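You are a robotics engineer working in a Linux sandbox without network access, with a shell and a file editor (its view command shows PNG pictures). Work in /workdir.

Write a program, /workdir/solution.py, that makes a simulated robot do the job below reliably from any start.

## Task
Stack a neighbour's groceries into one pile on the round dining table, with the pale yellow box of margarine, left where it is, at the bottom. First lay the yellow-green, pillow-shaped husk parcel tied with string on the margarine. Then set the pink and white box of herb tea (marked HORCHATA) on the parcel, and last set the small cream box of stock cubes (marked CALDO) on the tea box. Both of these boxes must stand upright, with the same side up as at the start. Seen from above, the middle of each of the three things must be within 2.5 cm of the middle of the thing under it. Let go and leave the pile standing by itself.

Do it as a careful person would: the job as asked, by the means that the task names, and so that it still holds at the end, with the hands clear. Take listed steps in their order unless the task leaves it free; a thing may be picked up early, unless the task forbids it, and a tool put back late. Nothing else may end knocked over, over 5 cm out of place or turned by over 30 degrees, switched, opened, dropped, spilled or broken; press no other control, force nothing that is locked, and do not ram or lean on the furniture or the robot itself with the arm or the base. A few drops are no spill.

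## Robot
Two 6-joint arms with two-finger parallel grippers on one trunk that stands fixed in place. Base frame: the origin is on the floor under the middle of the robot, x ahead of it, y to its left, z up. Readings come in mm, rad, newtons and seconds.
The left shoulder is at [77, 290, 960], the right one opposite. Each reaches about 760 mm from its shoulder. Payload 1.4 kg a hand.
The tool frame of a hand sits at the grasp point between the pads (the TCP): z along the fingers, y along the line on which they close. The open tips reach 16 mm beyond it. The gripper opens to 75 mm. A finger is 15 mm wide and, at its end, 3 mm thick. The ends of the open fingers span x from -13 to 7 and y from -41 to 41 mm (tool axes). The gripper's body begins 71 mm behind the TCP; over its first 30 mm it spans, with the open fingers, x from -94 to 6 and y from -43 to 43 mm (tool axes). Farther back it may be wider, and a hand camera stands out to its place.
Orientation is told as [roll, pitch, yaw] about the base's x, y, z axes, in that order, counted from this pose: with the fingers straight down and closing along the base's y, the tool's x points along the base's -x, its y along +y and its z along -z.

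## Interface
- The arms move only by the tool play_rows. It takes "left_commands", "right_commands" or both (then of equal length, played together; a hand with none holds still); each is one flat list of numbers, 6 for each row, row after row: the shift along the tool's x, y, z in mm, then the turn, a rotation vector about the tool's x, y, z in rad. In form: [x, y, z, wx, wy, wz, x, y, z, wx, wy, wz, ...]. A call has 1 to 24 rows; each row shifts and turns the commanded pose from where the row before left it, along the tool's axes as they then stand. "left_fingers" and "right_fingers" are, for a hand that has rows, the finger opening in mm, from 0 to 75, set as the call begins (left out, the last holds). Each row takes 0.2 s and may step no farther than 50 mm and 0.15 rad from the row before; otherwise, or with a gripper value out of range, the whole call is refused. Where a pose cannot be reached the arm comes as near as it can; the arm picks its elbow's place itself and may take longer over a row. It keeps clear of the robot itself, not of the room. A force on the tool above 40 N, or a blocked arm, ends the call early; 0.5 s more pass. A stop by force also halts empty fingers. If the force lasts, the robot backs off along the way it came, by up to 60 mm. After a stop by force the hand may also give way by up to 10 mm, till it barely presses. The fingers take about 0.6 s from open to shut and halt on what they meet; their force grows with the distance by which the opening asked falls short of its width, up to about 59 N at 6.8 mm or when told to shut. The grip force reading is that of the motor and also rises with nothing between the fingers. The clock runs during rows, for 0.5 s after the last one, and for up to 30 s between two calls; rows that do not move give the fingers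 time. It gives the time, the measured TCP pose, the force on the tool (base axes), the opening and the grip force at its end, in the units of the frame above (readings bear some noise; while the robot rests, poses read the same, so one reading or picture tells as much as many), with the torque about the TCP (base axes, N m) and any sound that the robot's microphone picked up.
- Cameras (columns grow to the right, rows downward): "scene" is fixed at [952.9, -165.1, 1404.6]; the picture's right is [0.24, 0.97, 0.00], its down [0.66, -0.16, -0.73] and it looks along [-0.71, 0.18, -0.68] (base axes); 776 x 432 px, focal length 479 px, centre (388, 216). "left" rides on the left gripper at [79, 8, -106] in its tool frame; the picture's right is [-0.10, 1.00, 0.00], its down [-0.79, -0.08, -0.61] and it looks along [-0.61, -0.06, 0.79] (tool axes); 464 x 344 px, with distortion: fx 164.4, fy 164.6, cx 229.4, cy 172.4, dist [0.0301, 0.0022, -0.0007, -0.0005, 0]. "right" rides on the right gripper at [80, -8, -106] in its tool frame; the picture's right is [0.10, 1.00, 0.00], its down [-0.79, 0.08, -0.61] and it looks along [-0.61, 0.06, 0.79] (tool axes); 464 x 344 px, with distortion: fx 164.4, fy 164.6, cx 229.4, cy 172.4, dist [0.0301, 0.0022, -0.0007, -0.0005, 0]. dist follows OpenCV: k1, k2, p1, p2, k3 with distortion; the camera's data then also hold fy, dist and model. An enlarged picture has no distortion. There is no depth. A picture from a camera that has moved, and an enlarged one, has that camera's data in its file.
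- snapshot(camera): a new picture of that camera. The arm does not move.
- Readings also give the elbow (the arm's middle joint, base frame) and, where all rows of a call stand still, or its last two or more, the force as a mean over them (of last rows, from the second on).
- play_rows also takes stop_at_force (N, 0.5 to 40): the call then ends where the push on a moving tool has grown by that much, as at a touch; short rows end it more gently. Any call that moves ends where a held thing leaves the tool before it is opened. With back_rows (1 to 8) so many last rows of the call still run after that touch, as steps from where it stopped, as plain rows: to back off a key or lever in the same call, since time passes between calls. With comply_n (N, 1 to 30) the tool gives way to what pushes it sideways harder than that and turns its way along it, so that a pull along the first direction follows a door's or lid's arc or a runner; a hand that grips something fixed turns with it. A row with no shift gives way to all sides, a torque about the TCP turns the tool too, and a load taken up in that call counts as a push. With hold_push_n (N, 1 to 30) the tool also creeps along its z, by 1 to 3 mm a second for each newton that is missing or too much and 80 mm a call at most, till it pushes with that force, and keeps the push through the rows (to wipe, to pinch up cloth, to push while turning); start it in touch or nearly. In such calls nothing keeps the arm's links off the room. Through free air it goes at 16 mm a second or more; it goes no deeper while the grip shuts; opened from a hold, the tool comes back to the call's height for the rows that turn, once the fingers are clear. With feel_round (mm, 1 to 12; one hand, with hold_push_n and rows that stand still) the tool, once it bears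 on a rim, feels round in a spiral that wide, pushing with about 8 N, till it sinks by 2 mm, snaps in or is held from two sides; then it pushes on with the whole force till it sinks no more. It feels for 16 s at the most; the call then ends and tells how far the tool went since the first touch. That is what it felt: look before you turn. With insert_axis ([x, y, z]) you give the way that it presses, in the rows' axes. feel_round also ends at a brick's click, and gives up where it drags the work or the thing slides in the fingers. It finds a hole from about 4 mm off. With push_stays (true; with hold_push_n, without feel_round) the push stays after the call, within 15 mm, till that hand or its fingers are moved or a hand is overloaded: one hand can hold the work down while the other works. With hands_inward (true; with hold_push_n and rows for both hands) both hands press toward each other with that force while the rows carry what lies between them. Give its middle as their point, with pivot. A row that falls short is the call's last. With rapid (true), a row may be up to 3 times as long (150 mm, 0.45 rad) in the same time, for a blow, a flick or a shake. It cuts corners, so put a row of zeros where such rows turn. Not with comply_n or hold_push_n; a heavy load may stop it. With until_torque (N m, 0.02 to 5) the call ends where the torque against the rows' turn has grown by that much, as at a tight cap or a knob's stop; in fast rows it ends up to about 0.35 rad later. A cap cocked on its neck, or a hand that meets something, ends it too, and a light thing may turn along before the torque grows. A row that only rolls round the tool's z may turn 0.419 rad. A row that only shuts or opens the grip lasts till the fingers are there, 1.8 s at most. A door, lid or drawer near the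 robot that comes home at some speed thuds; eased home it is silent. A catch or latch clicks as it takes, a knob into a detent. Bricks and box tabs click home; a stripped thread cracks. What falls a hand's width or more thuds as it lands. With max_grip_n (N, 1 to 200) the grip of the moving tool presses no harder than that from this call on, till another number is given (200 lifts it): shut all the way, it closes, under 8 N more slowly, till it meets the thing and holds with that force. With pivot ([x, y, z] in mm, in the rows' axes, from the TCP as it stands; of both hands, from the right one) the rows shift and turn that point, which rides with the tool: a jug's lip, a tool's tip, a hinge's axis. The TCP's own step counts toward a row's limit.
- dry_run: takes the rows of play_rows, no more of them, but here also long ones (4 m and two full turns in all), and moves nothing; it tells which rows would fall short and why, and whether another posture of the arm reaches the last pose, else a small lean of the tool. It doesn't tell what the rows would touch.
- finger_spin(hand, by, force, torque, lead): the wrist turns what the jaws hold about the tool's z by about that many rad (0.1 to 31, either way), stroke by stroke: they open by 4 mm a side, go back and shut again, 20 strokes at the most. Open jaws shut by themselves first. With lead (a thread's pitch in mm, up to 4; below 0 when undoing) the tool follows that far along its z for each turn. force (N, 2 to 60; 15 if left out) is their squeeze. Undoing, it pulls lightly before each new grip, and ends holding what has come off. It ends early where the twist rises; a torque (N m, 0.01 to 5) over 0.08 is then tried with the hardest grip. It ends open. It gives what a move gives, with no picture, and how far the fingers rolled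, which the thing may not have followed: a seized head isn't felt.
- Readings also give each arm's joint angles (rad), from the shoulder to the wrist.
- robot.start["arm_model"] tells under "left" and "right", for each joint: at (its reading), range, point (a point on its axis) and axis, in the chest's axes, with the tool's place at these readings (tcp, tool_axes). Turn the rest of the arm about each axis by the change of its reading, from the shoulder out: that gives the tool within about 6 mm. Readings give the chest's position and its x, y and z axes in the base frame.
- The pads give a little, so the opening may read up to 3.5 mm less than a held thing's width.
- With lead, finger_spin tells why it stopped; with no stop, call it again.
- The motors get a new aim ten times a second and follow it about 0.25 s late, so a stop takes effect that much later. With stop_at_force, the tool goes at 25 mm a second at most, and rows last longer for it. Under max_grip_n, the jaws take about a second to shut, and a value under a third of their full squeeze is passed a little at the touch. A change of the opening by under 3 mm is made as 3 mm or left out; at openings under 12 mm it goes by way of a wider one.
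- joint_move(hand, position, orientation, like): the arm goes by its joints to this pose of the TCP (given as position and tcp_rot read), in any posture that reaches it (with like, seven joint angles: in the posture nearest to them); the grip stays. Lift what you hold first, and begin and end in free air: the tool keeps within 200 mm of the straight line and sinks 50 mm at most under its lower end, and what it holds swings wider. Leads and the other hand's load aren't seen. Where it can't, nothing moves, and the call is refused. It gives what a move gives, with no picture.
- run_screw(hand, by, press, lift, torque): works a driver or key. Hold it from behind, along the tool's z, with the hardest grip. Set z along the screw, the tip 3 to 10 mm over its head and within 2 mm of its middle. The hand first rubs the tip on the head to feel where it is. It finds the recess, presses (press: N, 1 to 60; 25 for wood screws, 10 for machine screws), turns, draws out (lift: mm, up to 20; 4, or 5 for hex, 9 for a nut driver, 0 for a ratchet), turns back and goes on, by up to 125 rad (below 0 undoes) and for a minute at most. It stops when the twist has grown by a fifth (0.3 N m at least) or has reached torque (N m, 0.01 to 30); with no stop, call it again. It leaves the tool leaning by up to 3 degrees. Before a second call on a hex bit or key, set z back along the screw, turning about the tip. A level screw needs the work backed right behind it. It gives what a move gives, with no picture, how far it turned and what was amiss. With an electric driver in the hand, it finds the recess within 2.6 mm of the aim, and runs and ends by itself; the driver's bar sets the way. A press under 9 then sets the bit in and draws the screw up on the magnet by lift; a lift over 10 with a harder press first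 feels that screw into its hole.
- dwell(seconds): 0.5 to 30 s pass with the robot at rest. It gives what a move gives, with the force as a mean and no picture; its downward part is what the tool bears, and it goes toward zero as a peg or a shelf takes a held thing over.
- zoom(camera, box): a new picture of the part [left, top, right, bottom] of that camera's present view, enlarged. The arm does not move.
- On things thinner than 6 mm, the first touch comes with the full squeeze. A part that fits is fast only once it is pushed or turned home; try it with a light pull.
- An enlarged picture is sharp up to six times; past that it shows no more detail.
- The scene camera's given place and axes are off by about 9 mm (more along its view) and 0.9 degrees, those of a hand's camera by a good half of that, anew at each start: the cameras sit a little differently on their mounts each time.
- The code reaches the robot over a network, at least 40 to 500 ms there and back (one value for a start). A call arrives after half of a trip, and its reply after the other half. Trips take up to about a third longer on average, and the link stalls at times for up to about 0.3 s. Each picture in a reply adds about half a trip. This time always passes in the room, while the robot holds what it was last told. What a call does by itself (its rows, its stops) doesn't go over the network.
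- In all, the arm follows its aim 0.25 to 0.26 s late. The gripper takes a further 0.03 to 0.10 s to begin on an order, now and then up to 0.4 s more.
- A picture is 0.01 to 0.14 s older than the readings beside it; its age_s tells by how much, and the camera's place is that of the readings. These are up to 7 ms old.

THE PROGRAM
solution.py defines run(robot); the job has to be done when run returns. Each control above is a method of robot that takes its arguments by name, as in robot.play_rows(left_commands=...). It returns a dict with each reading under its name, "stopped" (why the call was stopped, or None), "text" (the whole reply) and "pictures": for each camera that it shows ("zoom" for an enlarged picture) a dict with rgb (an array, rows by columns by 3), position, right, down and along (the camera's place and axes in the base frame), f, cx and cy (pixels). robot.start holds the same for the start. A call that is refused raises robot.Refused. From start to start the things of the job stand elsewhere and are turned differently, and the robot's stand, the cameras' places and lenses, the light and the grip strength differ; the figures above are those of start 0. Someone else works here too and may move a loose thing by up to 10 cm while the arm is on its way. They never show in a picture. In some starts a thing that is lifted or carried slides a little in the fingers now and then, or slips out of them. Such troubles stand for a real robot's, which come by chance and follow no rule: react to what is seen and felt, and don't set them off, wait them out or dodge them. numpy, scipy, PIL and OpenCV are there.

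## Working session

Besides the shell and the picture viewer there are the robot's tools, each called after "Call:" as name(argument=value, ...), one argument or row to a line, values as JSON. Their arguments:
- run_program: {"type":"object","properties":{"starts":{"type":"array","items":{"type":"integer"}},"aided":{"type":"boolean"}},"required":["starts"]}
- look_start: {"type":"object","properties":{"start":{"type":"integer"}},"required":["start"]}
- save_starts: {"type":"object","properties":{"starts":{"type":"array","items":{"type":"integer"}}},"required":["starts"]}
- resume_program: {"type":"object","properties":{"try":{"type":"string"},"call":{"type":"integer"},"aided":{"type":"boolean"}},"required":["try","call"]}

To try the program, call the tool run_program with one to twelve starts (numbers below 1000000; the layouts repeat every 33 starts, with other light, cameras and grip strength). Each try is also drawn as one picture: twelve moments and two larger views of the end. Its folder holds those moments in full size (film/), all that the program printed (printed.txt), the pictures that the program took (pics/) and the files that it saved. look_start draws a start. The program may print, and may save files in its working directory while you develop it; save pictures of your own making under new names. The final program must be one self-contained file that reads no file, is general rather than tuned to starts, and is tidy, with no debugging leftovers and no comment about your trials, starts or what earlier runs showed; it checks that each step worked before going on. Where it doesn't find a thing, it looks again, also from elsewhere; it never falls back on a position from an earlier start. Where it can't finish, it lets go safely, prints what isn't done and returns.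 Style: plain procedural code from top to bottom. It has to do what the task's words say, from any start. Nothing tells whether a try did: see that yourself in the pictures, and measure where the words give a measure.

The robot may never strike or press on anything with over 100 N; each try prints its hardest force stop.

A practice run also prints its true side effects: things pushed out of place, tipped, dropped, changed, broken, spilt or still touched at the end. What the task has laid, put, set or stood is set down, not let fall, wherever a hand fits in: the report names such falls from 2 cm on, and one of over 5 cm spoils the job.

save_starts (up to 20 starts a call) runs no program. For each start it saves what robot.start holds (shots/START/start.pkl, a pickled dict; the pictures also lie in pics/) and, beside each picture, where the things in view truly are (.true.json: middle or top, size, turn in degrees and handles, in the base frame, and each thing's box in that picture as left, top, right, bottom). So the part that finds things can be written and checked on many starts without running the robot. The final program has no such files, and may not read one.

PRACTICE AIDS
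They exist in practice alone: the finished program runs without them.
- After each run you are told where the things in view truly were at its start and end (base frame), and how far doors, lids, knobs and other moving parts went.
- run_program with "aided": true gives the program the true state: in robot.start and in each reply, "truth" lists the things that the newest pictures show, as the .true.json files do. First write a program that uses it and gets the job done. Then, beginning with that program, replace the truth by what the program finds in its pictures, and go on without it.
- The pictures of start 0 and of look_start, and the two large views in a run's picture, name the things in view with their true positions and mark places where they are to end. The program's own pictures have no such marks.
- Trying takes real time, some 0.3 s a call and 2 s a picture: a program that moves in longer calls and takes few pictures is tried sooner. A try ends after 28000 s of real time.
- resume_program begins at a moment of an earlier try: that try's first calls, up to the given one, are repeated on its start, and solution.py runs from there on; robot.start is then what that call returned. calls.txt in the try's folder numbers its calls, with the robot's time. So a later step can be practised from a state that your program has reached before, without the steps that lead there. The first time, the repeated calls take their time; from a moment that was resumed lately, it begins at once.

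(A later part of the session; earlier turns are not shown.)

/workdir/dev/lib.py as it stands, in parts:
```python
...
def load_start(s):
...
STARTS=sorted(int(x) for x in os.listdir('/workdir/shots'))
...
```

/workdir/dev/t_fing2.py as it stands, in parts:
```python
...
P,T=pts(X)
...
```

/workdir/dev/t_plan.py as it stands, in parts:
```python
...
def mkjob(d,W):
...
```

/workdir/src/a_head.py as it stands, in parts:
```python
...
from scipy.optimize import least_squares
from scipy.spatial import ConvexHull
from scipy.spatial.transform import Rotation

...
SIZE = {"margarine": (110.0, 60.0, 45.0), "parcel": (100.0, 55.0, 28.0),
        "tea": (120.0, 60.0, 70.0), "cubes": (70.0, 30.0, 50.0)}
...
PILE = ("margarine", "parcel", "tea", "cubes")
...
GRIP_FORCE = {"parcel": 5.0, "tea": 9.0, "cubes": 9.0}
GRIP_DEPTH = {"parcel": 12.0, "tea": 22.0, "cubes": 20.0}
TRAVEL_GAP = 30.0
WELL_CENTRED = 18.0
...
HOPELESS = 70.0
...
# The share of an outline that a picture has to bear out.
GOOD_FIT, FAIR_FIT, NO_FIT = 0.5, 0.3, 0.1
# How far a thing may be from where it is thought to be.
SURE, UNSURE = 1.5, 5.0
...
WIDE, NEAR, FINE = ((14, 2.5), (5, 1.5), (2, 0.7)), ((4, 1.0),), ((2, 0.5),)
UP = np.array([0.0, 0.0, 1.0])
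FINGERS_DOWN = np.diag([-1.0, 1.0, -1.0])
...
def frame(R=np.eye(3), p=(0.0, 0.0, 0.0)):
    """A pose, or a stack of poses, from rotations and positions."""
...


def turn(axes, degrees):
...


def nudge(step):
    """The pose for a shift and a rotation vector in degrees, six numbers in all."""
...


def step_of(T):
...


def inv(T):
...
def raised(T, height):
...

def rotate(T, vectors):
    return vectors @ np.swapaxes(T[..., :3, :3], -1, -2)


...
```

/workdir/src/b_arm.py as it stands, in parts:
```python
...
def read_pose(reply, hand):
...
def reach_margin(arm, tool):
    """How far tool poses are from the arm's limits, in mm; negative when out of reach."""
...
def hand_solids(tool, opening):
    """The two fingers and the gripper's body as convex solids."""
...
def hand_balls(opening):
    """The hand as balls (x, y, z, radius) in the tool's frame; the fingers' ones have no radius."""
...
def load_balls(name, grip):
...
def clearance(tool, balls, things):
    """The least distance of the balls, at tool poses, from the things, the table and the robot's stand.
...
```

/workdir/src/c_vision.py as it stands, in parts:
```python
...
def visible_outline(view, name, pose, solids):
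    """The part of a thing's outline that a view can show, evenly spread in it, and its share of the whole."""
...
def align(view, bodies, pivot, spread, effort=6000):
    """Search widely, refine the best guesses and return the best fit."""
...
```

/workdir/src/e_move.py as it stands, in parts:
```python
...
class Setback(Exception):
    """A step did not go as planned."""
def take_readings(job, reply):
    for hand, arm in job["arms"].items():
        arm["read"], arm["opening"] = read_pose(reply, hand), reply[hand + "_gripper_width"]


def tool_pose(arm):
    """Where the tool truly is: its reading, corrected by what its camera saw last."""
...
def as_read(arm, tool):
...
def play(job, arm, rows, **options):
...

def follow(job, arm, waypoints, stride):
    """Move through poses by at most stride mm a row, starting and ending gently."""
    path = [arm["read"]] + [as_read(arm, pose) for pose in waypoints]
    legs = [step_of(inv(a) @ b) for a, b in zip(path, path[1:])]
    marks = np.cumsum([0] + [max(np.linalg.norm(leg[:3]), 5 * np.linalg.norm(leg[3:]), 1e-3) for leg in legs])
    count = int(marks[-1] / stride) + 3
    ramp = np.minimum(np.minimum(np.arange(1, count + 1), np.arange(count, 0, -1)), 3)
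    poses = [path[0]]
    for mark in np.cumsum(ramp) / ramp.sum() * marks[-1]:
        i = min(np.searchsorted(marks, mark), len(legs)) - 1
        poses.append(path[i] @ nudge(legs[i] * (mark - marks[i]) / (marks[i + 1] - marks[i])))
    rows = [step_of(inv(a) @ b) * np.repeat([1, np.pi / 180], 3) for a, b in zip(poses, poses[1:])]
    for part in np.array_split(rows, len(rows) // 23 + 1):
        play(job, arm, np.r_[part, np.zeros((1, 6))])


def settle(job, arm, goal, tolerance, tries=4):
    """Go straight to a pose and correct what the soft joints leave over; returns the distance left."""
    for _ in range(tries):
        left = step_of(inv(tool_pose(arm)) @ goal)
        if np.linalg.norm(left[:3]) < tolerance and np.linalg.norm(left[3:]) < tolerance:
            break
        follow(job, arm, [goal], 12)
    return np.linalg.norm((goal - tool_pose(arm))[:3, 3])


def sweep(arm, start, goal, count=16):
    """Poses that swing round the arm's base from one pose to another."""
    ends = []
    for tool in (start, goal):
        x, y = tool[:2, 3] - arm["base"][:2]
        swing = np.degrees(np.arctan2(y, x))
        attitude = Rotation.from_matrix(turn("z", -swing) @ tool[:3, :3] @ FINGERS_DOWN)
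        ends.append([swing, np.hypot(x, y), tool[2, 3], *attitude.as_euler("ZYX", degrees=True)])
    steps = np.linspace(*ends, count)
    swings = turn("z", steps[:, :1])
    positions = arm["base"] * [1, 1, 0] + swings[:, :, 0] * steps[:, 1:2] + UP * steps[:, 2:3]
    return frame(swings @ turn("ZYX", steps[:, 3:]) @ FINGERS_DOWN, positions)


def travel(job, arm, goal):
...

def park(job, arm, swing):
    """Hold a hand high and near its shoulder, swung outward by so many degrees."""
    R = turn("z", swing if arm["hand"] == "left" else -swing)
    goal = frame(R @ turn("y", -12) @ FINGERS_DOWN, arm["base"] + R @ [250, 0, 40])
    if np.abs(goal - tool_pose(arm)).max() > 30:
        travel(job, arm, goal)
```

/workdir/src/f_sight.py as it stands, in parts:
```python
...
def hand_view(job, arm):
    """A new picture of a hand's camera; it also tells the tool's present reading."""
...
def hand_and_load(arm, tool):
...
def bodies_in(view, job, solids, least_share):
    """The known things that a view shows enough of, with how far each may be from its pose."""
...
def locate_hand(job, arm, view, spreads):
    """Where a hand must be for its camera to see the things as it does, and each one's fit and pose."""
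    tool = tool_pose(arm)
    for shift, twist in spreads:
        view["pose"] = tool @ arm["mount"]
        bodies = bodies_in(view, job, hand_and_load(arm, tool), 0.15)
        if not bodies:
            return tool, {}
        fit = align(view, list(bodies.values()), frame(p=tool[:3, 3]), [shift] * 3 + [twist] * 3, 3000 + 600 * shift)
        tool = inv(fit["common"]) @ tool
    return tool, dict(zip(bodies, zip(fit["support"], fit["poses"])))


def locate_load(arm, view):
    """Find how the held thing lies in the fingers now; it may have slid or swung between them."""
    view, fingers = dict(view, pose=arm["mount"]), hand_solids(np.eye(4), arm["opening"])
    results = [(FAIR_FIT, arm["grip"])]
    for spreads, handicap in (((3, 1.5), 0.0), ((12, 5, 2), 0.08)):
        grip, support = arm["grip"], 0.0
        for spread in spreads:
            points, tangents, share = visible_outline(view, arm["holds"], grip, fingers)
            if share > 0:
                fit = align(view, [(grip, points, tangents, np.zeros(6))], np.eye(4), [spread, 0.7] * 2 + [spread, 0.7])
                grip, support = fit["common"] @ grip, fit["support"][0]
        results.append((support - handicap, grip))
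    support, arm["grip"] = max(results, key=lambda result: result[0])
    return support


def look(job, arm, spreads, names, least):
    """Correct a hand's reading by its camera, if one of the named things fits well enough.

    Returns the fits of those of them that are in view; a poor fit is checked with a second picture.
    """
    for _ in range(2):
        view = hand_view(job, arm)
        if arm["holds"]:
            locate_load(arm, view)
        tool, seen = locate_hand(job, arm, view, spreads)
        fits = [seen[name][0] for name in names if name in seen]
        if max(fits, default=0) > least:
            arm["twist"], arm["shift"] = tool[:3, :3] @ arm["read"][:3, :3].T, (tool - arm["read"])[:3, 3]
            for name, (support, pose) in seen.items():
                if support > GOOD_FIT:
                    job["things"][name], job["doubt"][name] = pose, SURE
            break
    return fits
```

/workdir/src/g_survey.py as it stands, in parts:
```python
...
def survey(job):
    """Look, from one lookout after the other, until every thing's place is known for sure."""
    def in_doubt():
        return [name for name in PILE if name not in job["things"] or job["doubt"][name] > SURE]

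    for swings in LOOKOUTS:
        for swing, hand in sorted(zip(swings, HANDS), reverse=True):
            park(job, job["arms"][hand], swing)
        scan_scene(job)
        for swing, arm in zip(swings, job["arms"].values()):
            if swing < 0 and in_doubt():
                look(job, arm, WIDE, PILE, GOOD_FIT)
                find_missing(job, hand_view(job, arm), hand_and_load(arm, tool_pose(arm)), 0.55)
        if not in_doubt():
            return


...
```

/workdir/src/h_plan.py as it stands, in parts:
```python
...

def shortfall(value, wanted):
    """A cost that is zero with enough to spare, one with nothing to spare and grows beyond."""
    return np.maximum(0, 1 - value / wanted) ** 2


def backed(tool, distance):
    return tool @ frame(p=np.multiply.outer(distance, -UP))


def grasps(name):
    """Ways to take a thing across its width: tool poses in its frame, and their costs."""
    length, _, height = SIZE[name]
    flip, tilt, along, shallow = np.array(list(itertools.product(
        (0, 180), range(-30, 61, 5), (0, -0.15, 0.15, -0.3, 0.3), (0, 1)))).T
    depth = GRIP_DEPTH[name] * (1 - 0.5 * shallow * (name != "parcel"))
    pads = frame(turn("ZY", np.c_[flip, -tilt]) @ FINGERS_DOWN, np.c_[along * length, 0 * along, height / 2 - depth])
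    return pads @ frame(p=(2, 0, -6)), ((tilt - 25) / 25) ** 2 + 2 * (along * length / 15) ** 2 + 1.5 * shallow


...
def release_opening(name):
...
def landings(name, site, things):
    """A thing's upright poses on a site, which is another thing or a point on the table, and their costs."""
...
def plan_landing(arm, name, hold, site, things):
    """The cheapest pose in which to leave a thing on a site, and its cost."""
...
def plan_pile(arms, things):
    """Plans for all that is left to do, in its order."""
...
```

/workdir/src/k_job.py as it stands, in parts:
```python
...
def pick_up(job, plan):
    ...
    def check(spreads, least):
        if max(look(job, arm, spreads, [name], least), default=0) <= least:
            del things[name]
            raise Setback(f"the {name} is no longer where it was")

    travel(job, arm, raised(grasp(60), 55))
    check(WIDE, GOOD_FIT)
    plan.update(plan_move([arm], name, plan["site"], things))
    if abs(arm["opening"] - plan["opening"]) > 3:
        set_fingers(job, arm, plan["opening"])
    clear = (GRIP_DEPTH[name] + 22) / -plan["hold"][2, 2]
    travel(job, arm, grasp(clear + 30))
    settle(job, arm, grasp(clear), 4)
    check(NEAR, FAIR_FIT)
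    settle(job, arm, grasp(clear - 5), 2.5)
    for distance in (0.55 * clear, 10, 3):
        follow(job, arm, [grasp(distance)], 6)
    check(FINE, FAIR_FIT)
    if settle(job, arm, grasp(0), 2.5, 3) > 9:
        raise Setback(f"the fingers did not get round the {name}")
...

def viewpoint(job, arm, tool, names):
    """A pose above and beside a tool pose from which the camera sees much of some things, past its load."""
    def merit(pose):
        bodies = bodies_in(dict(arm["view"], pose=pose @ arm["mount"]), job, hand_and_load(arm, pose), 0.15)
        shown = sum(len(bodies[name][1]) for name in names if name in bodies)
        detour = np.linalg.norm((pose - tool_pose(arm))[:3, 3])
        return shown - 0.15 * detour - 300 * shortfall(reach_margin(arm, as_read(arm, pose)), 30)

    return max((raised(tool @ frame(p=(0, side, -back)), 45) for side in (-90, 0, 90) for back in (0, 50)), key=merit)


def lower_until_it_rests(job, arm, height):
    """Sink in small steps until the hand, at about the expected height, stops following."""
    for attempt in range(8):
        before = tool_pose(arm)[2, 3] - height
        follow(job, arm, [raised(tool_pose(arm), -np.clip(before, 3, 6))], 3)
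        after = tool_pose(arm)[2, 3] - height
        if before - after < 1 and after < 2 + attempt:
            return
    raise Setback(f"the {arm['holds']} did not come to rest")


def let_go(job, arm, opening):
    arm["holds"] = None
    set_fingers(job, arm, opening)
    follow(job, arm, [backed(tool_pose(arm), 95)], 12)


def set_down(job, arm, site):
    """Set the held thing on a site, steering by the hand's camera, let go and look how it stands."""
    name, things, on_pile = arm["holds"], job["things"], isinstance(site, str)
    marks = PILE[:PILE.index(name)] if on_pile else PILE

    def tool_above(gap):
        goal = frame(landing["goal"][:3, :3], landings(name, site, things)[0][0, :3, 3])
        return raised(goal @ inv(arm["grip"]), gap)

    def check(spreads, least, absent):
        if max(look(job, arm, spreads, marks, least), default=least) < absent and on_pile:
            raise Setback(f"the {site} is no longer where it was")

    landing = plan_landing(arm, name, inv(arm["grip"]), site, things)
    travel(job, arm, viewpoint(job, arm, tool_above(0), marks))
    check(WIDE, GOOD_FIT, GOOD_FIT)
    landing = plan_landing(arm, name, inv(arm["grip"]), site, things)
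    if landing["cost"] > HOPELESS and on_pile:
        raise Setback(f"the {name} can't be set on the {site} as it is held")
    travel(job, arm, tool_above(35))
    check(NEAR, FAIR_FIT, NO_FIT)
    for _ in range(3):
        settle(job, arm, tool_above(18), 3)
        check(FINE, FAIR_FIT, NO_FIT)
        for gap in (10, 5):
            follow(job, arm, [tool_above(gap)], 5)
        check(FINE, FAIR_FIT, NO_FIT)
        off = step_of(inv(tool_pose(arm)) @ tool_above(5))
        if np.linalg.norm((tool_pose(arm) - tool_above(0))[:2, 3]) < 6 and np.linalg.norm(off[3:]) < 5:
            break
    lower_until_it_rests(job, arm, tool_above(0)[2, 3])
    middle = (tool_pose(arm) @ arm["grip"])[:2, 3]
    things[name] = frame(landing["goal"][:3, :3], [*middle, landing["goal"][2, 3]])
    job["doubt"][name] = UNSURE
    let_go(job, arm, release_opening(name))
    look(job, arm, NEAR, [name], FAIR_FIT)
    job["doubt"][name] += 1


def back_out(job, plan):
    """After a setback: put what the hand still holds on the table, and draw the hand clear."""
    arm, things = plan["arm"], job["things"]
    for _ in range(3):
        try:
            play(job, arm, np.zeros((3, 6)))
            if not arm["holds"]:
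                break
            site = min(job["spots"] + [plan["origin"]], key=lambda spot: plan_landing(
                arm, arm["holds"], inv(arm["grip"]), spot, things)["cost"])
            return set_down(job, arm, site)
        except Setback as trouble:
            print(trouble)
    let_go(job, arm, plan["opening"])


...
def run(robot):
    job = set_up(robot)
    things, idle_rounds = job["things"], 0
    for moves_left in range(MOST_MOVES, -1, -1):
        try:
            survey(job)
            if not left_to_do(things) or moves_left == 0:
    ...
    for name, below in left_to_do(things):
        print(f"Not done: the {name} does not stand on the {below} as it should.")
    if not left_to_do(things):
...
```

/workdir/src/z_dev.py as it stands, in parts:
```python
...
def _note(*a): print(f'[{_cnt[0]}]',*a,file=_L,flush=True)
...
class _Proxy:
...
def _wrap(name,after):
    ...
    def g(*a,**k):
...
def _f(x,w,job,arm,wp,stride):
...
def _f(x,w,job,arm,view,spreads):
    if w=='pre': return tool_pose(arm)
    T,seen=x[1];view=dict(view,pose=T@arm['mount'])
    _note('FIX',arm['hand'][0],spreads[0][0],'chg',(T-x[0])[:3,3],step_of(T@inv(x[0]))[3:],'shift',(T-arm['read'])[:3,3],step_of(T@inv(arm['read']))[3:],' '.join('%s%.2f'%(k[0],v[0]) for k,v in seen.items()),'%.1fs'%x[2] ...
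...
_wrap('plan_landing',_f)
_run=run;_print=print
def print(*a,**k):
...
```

```bash
cd /workdir && python - <<'E'
def sub(f,a,b):
    s=open(f).read();assert s.count(a)==1,(f,a,s.count(a));open(f,'w').write(s.replace(a,b))
def cut(f,a,b,new):
    s=open(f).read();i=s.index(a);j=s.index(b,i) if b else len(s);open(f,'w').write(s[:i]+new+s[j:])
sub('src/a_head.py','from scipy.spatial import ConvexHull\n','from scipy.sparse import coo_matrix\nfrom scipy.sparse.csgraph import dijkstra\nfrom scipy.spatial import ConvexHull\n')
sub('src/a_head.py','"tea": 22.0, "cubes": 20.0}\nTRAVEL_GAP = 30.0','"tea": 30.0, "cubes": 28.0}\nTRAVEL_GAP = 50.0')
sub('src/a_head.py','0.5, 0.3, 0.1','0.5, 0.3, 0.15')
sub('src/a_head.py','''def rotate(T''','''def distance(a, b):
    return np.linalg.norm((a - b)[:3, 3])


def shortfall(value, wanted):
    """A cost that is zero with enough to spare, one with nothing to spare and grows beyond."""
    return np.maximum(0, 1 - value / wanted) ** 2


def rotate(T''')
cut('src/h_plan.py','def shortfall(','def backed(','')
sub('src/e_move.py','''        arm["read"], arm["opening"] = read_pose(reply, hand), reply[hand + "_gripper_width"]
''','''        arm.update(read=read_pose(reply, hand), opening=reply[hand + "_gripper_width"], borne=reply[hand + "_ft_force"][2])
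''')
cut('src/e_move.py','def follow(','def park(','''def follow(job, arm, waypoints, stride):
    """Move through poses by at most stride mm a row, starting and ending gently; stop if the arm strays."""
    path = [arm["read"]] + [as_read(arm, pose) for pose in waypoints]
    legs = [step_of(inv(a) @ b) for a, b in zip(path, path[1:])]
    marks = np.cumsum([0] + [max(np.linalg.norm(leg[:3]), 5 * np.linalg.norm(leg[3:]), 1e-3) for leg in legs])
    count = int(marks[-1] / stride) + 3
    ramp = np.minimum(np.minimum(np.arange(1, count + 1), np.arange(count, 0, -1)), 3)
    poses = [path[0]]
    for mark in np.cumsum(ramp) / ramp.sum() * marks[-1]:
        i = min(np.searchsorted(marks, mark), len(legs)) - 1
        poses.append(path[i] @ nudge(legs[i] * (mark - marks[i]) / (marks[i + 1] - marks[i])))
    rows = np.array([step_of(inv(a) @ b) for a, b in zip(poses, poses[1:])]) * np.repeat([1, np.pi / 180], 3)
    for part in np.array_split(np.arange(count), count // 23 + 1):
        play(job, arm, np.r_[rows[part], np.zeros((1, 6))])
        if distance(arm["read"], poses[part[-1] + 1]) > 18:
            return


def settle(job, arm, goal, tolerance, tries=4):
    """Go straight to a pose and correct what the soft joints leave over; returns the distance left."""
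    for _ in range(tries):
        left = step_of(inv(tool_pose(arm)) @ goal)
        if np.linalg.norm(left[:3]) < tolerance and np.linalg.norm(left[3:]) < tolerance:
            break
        follow(job, arm, [goal], 12)
    return distance(goal, tool_pose(arm))


def swing_terms(arm, tool):
    """A tool pose as its swing about the arm's base, its radius, height, and yaw, pitch and roll."""
    x, y = tool[:2, 3] - arm["base"][:2]
    swing = np.degrees(np.arctan2(y, x))
    attitude = Rotation.from_matrix(turn("z", -swing) @ tool[:3, :3] @ FINGERS_DOWN)
    return np.array([swing, np.hypot(x, y), tool[2, 3], *attitude.as_euler("ZYX", degrees=True)])


def swept_poses(arm, start, goal, detours):
    """Poses on a swing from start to goal; a detour is (share of the way, lift, pull inward, tilt outward)."""
    first, last = swing_terms(arm, start), swing_terms(arm, goal)
    terms = first + detours[:, :1] * (last - first)
    swings = turn("z", terms[:, :1])
    positions = (arm["base"] * [1, 1, 0] + swings[:, :, 0] * (terms[:, 1:2] - detours[:, 2:3])
                 + UP * (terms[:, 2:3] + detours[:, 1:2]))
    return frame(swings @ turn("y", -detours[:, 3:]) @ turn("ZYX", terms[:, 3:]) @ FINGERS_DOWN, positions)


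def route(arm, goal, things):
    """A short way to a pose, or to just above it, within reach and clear of everything: poses, room at each."""
    start, balls = tool_pose(arm), hand_balls(arm["opening"])
    if arm["holds"]:
        balls = np.r_[balls, load_balls(arm["holds"], arm["grip"])]
    way = np.abs(swing_terms(arm, goal) - swing_terms(arm, start)) / [3.5, 30, 30, 12, 12, 12]
    axes = np.linspace(0, 1, int(way.max()) + 2), np.arange(0, 230, 15), np.arange(-30, 91, 30), np.arange(0, 37, 12)
    detours = np.stack(np.meshgrid(*axes, indexing="ij"), -1)
    nodes, detours = np.arange(detours[..., 0].size).reshape(detours.shape[:-1]), detours.reshape(-1, 4)
    poses = swept_poses(arm, start, goal, detours)
    room, margin = clearance(poses, balls, things), reach_margin(arm, as_read(arm, poses))
    risk = 100 * shortfall(room, TRAVEL_GAP) ** 2 + 100 * shortfall(margin, 25) ** 2
    marks = np.c_[poses[:, :3, 3], 100 * poses[:, :3, 2], 60 * poses[:, :3, 1]]
    sides = ((slice(None), slice(None)), (slice(1, None), slice(-1)), (slice(-1), slice(1, None)))
    a, b = np.hstack([[nodes[part].ravel() for part in zip(*step)] for step in itertools.product(sides, repeat=4)])
    weights = (np.linalg.norm(marks[a] - marks[b], axis=1) + 0.1) * (1 + (risk[a] + risk[b]) / 2)
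    costs, before = dijkstra(coo_matrix((weights, (a, b))), indices=nodes[0, 0, 1, 0], return_predecessors=True)
    ends = nodes[-1, :, 1, 0]
    path = [ends[(axes[1] + 10 * risk[ends]).argmin()]]
    while before[path[0]] >= 0:
        path.insert(0, before[path[0]])
    if room[path].min() < min(room[path[0]], 8) - 5 or margin[path].min() < min(margin[path[0]], 0) - 5:
        raise Setback(f"the {arm['hand']} arm has no clear way")
    detours = detours[path]
    detours[1:-1] = (detours[:-2] + 2 * detours[1:-1] + detours[2:]) / 4
    return swept_poses(arm, start, goal, detours), room[path]


def travel(job, arm, goal):
    """Take the hand and its load to a pose, or as near above it as is safe; it first gets clear."""
    for _ in range(3):
        poses, room = route(arm, goal, job["things"])
        clear = (room > 0.6 * TRAVEL_GAP).argmax()
        if 0 < clear < len(poses) - 1:
            follow(job, arm, poses[1:clear + 1], 12)
            if settle(job, arm, poses[clear], 10, 2) > 20:
                continue
        follow(job, arm, poses[min(clear + 1, len(poses) - 1):], 22 if arm["holds"] else 30)
        if distance(tool_pose(arm), poses[-1]) < 30:
            settle(job, arm, poses[-1], 8, 3)
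            return
    raise Setback(f"the {arm['hand']} arm did not get where it should")


''')
cut('src/f_sight.py','def locate_load(',None,'''def locate_load(arm, view):
    """Find how the held thing lies in the fingers now; it may have slid down or swung between them."""
    view, fingers = dict(view, pose=arm["mount"]), hand_solids(np.eye(4), arm["opening"])
    results = [(FAIR_FIT, arm["grip"])]
    for slide, swing in ((0, 2), (0, 6), (8, 5), (16, 5), (24, 5)):
        grip, support = frame(p=-slide * tool_pose(arm)[2, :3]) @ arm["grip"], 0.0
        for spread in ([2.5, 0.7, 2.5, 0.7, swing, 0.7], [1, 0.5, 1, 0.5, 1, 0.5]):
            points, tangents, share = visible_outline(view, arm["holds"], grip, fingers)
            if share > 0:
                fit = align(view, [(grip, points, tangents, np.zeros(6))], np.eye(4), spread, 1500)
                grip, support = fit["common"] @ grip, fit["support"][0]
        change = np.linalg.norm(step_of(grip @ inv(arm["grip"])))
        results.append((support - 0.01 * min(change, 8) - 0.002 * change, grip))
    support, arm["grip"] = max(results, key=lambda result: result[0])
    return support


def look(job, arm, spreads, name, least):
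    """Correct a hand's reading by its camera; False if the named thing should show but fits too poorly.

    A poor fit is checked with a second picture.
    """
    for _ in range(2):
        view = hand_view(job, arm)
        if arm["holds"]:
            locate_load(arm, view)
        tool, fits, poses = locate_hand(job, arm, view, spreads)
        as_expected = fits.get(name, 1.0) > least
        if as_expected and max(fits.values(), default=0) > max(least, FAIR_FIT):
            arm["twist"], arm["shift"] = tool[:3, :3] @ arm["read"][:3, :3].T, (tool - arm["read"])[:3, 3]
            for other in fits:
                if fits[other] > GOOD_FIT:
                    job["things"][other], job["doubt"][other] = poses[other], SURE
            break
    return as_expected
''')
sub('src/f_sight.py','return tool, {}\n','return tool, {}, {}\n')
sub('src/f_sight.py','return tool, dict(zip(bodies, zip(fit["support"], fit["poses"])))','return tool, dict(zip(bodies, fit["support"])), dict(zip(bodies, fit["poses"]))')
sub('src/g_survey.py','look(job, arm, WIDE, PILE, GOOD_FIT)','look(job, arm, WIDE, None, GOOD_FIT)')
sub('src/h_plan.py','''(0, -0.15, 0.15, -0.3, 0.3), (0, 1)))).T
    depth = GRIP_DEPTH[name] * (1 - 0.5 * shallow * (name != "parcel"))''','''(0, -0.15, 0.15, -0.3, 0.3), (0,) if name == "parcel" else (0, 1, 2)))).T
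    depth = GRIP_DEPTH[name] - 8 * shallow''')
sub('src/h_plan.py','+ 1.5 * shallow','+ shallow ** 2')
sub('src/k_job.py','''        if max(look(job, arm, spreads, [name], least), default=0) <= least:''','''        if not look(job, arm, spreads, name, least):''')
sub('src/k_job.py','''    clear = (GRIP_DEPTH[name] + 22) / -plan["hold"][2, 2]
''','''    clear = (SIZE[name][2] / 2 + 28 - plan["hold"][2, 3]) / -plan["hold"][2, 2]
''')
cut('src/k_job.py','def viewpoint(','def let_go(','''def viewpoint(job, arm, tool, names):
    """A pose above and beside a tool pose from which the camera sees much of some things, past its load."""
    def merit(pose):
        bodies = bodies_in(dict(arm["view"], pose=pose @ arm["mount"]), job, hand_and_load(arm, pose), 0.15)
        shown = sum(len(bodies[name][1]) for name in names if name in bodies)
        return (shown - 0.15 * distance(pose, tool_pose(arm))
                - 300 * shortfall(reach_margin(arm, as_read(arm, pose)), 30))

    return max((raised(tool @ frame(p=(0, side, -back)), 45) for side in (-90, 0, 90) for back in (0, 50)), key=merit)


def lower_until_it_rests(job, arm, height):
    """Sink in small steps until the hand stops following or feels that its load is borne."""
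    gaps = [tool_pose(arm)[2, 3] - height]
    while gaps[-1] > -14 and len(gaps) < 14:
        follow(job, arm, [raised(tool_pose(arm), -np.clip(gaps[-1], 3, 6))], 3)
        gaps.append(tool_pose(arm)[2, 3] - height)
        slowed = gaps[-1] < 2 and gaps[-2] - gaps[-1] < 1.5
        stuck = len(gaps) > 3 and gaps[-4] - gaps[-1] < 3
        if slowed or stuck or arm["borne"] > 3.5:
            return
    raise Setback(f"the {arm['holds']} did not come to rest")


''')
cut('src/k_job.py','def set_down(','def back_out(','''def set_down(job, arm, site):
    """Set the held thing on a site, steering by the hand's camera, let go and look how it stands."""
    name, things = arm["holds"], job["things"]
    below = site if isinstance(site, str) else None

    def tool_above(gap):
        goal = frame(landing["goal"][:3, :3], landings(name, site, things)[0][0, :3, 3])
        return raised(goal @ inv(arm["grip"]), gap)

    def check(spreads, least):
        if not look(job, arm, spreads, below, least):
            raise Setback(f"the {below} is no longer where it was")

    landing = plan_landing(arm, name, inv(arm["grip"]), site, things)
    if below:
        travel(job, arm, viewpoint(job, arm, tool_above(0), PILE[:PILE.index(name)]))
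        check(WIDE, 0.9 * GOOD_FIT)
        landing = plan_landing(arm, name, inv(arm["grip"]), site, things)
        if landing["cost"] > HOPELESS:
            raise Setback(f"the {name} can't be set on the {below} as it is held")
    travel(job, arm, tool_above(35))
    check(NEAR, NO_FIT if below else GOOD_FIT)
    for _ in range(3):
        settle(job, arm, tool_above(18), 3, 3)
        check(FINE, NO_FIT)
        for gap in (10, 5):
            follow(job, arm, [tool_above(gap)], 5)
        check(FINE, NO_FIT)
        askew = np.linalg.norm(step_of(inv(tool_pose(arm)) @ tool_above(0))[3:])
        if np.linalg.norm((tool_pose(arm) - tool_above(0))[:2, 3]) < (6 if below else 15) and askew < 6:
            break
    lower_until_it_rests(job, arm, tool_above(0)[2, 3])
    middle = (tool_pose(arm) @ arm["grip"])[:2, 3]
    things[name] = frame(landing["goal"][:3, :3], [*middle, landing["goal"][2, 3]])
    job["doubt"][name] = UNSURE
    let_go(job, arm, release_opening(name))
    look(job, arm, NEAR, name, FAIR_FIT)
    job["doubt"][name] += 1


''')
sub('src/k_job.py','''print(f"Not done: the {name} does not stand on the {below} as it should.")''','''print(f"Not done: setting the {name} on the {below}.")''')
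sub('src/z_dev.py','''T,seen=x[1];''','''T,fits,poses=x[1];seen={k:(fits[k],poses[k]) for k in fits};''')
s=open('src/z_dev.py').read().replace("_run=run","""def _f(x,w,arm,goal,things):
    if w=='post':
        P,room=x[1];_note('route n%d room %.0f..%.0f..%.0f margin %.0f top %.0f endlift %.0f %.1fs'%(len(P),room[0],room.min(),room[-1],reach_margin(arm,as_read(arm,P)).min(),P[:,2,3].max(),P[-1,2,3]-goal[2,3],x[2]))
_wrap('route',_f)
_run=run""");open('src/z_dev.py','w').write(s)
E
./build.sh; cd dev; cat > t_route.py <<'E'
from t_plan import *
def one(s):
    d,W=load_start(s);job=mkjob(d,W);o=f'{s:2d} ';T=job['things']
    def parkpose(arm,sw):
        R=turn('z',sw if arm['hand']=='left' else -sw);return frame(R@turn('y',-12)@FINGERS_DOWN,arm['base']+R@[250,0,40])
    def go(arm,g):
        t=time.time()
        try: P,room=route(arm,g,T)
        except Setback as e: return 'NOWAY '
        arm['read']=P[-1];return '%.0f/%.0f/%.0f+%.0f '%(room[min(2,len(room)-1):].min(),reach_margin(arm,P).min(),P[:,2,3].max()-760,P[-1,2,3]-g[2,3])
    for a in job['arms'].values(): a['read']=parkpose(a,42)
    t=time.time()
    for p in plan_pile(job['arms'].values(),W):
        a,n=p['arm'],p['name'];G=T[n]@p['hold'];o+=f"| {n[0]}{p['cost']:.0f} "+go(a,raised(backed(G,60),55))
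        a['read']=raised(G,30);a['holds']=n;a['grip']=inv(p['hold']);a['opening']=SIZE[n][1];T.pop(n)
        o+=go(a,raised(p['goal']@p['hold'],35));T[n]=p['goal'];a['holds']=None;a['opening']=75.;a['read']=backed(p['goal']@p['hold'],95);o+=go(a,parkpose(a,42))
    return o+'%.0fs'%(time.time()-t)
for o in mp.Pool(2).imap(one,[int(x) for x in sys.argv[1:]] or STARTS): print(o,flush=True)
E
OMP_NUM_THREADS=1 python t_route.py 0 1 2 3 5 8 12 17 20 21 25 27
```

```text
1269 solution.py
 0 | p2 82/49/240+0 33/38/122+0 65/42/240+0 | t0 65/49/240+0 42/23/169+15 53/49/240+0 | c40 38/49/240+75 2/109/248+15 112/49/240+0 5s
 1 | p0 87/49/240+0 35/62/110+0 77/49/240+0 | t0 67/37/240+0 41/53/178+15 49/49/240+0 | c1 68/49/240+0 42/24/226+15 61/42/247+0 5s
 2 | p0 82/49/240+0 35/29/120+0 76/47/240+0 | t2 47/44/240+0 42/28/177+15 37/49/240+0 | c7 72/49/240+0 41/21/240+15 127/49/240+0 4s
 3 | p0 85/49/240+0 35/33/111+0 80/49/240+0 | t0 65/49/240+0 42/23/170+15 44/39/240+0 | c0 68/49/240+0 42/27/226+15 68/49/247+0 4s
 5 | p0 87/30/240+0 35/36/117+0 69/28/240+0 | t0 67/19/240+0 39/26/189+15 45/22/240+0 | c1 61/49/240+0 42/26/230+15 86/49/241+0 4s
 8 | p0 87/49/240+0 35/95/110+0 76/49/240+0 | t0 67/48/240+0 42/73/178+15 48/49/240+0 | c0 46/21/268+0 29/34/230+15 60/49/247+0 5s
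12 | p0 87/49/240+0 35/106/116+0 87/49/240+0 | t0 67/49/240+0 42/48/180+15 55/21/240+0 | c40 24/17/240+15 8/17/250+15 51/14/272+0 4s
17 | p0 87/49/240+0 35/45/116+0 85/27/240+0 | t1 55/16/240+0 42/29/178+15 47/49/240+0 | c2 64/31/240+0 42/24/225+15 116/49/240+0 5s
20 | p0 85/32/240+0 35/30/110+0 94/49/240+0 | t2 70/49/240+0 42/26/180+15 82/49/240+0 | c1 65/49/240+0 42/28/230+15 102/49/241+0 3s
21 | p0 82/43/240+0 35/39/106+0 78/49/240+0 | t1 51/49/240+0 42/24/169+15 42/49/240+0 | c6 61/49/240+0 27/21/214+0 116/49/240+0 4s
25 | p26 79/29/240+0 35/13/115+0 132/26/240+0 | t1 51/49/240+0 42/24/169+15 42/49/240+0 | c4 61/49/240+0 42/19/227+15 119/49/240+0 4s
27 | p21 76/49/240+0 31/91/124+0 78/49/240+0 | t0 67/47/240+0 42/98/180+15 42/49/240+0 | c4 68/49/240+0 41/19/233+15 108/49/240+0 5s
```

```bash
cd /workdir && cat build.sh && wc -l src/*.py && ls runs
```

```text
#!/bin/bash
# build.sh [final]: concatenate the parts; without "final" the dev tail is appended
cd /workdir
if [ "$1" = final ]; then cat src/[a-y]_*.py > solution.py; else cat src/[a-z]_*.py > solution.py; fi
python -m py_compile solution.py && wc -l solution.py
  130 src/a_head.py
  107 src/b_arm.py
  200 src/c_vision.py
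  110 src/d_find.py
  135 src/e_move.py
   90 src/f_sight.py
  117 src/g_survey.py
  109 src/h_plan.py
  181 src/k_job.py
   90 src/z_dev.py
 1269 total
003_start0
004_start0
005_start0
005_start12
005_start14
005_start2
005_start22
005_start23
005_start25
005_start27
005_start28
005_start3
005_start4
005_start9
006_start1
006_start10
006_start11
006_start13
006_start16
006_start2
006_start21
006_start4
006_start5
006_start6
006_start8
006_start9
007_start2
008_start0
008_start12
008_start14
008_start15
008_start17
008_start18
008_start20
008_start22
008_start25
008_start27
008_start29
008_start3
```

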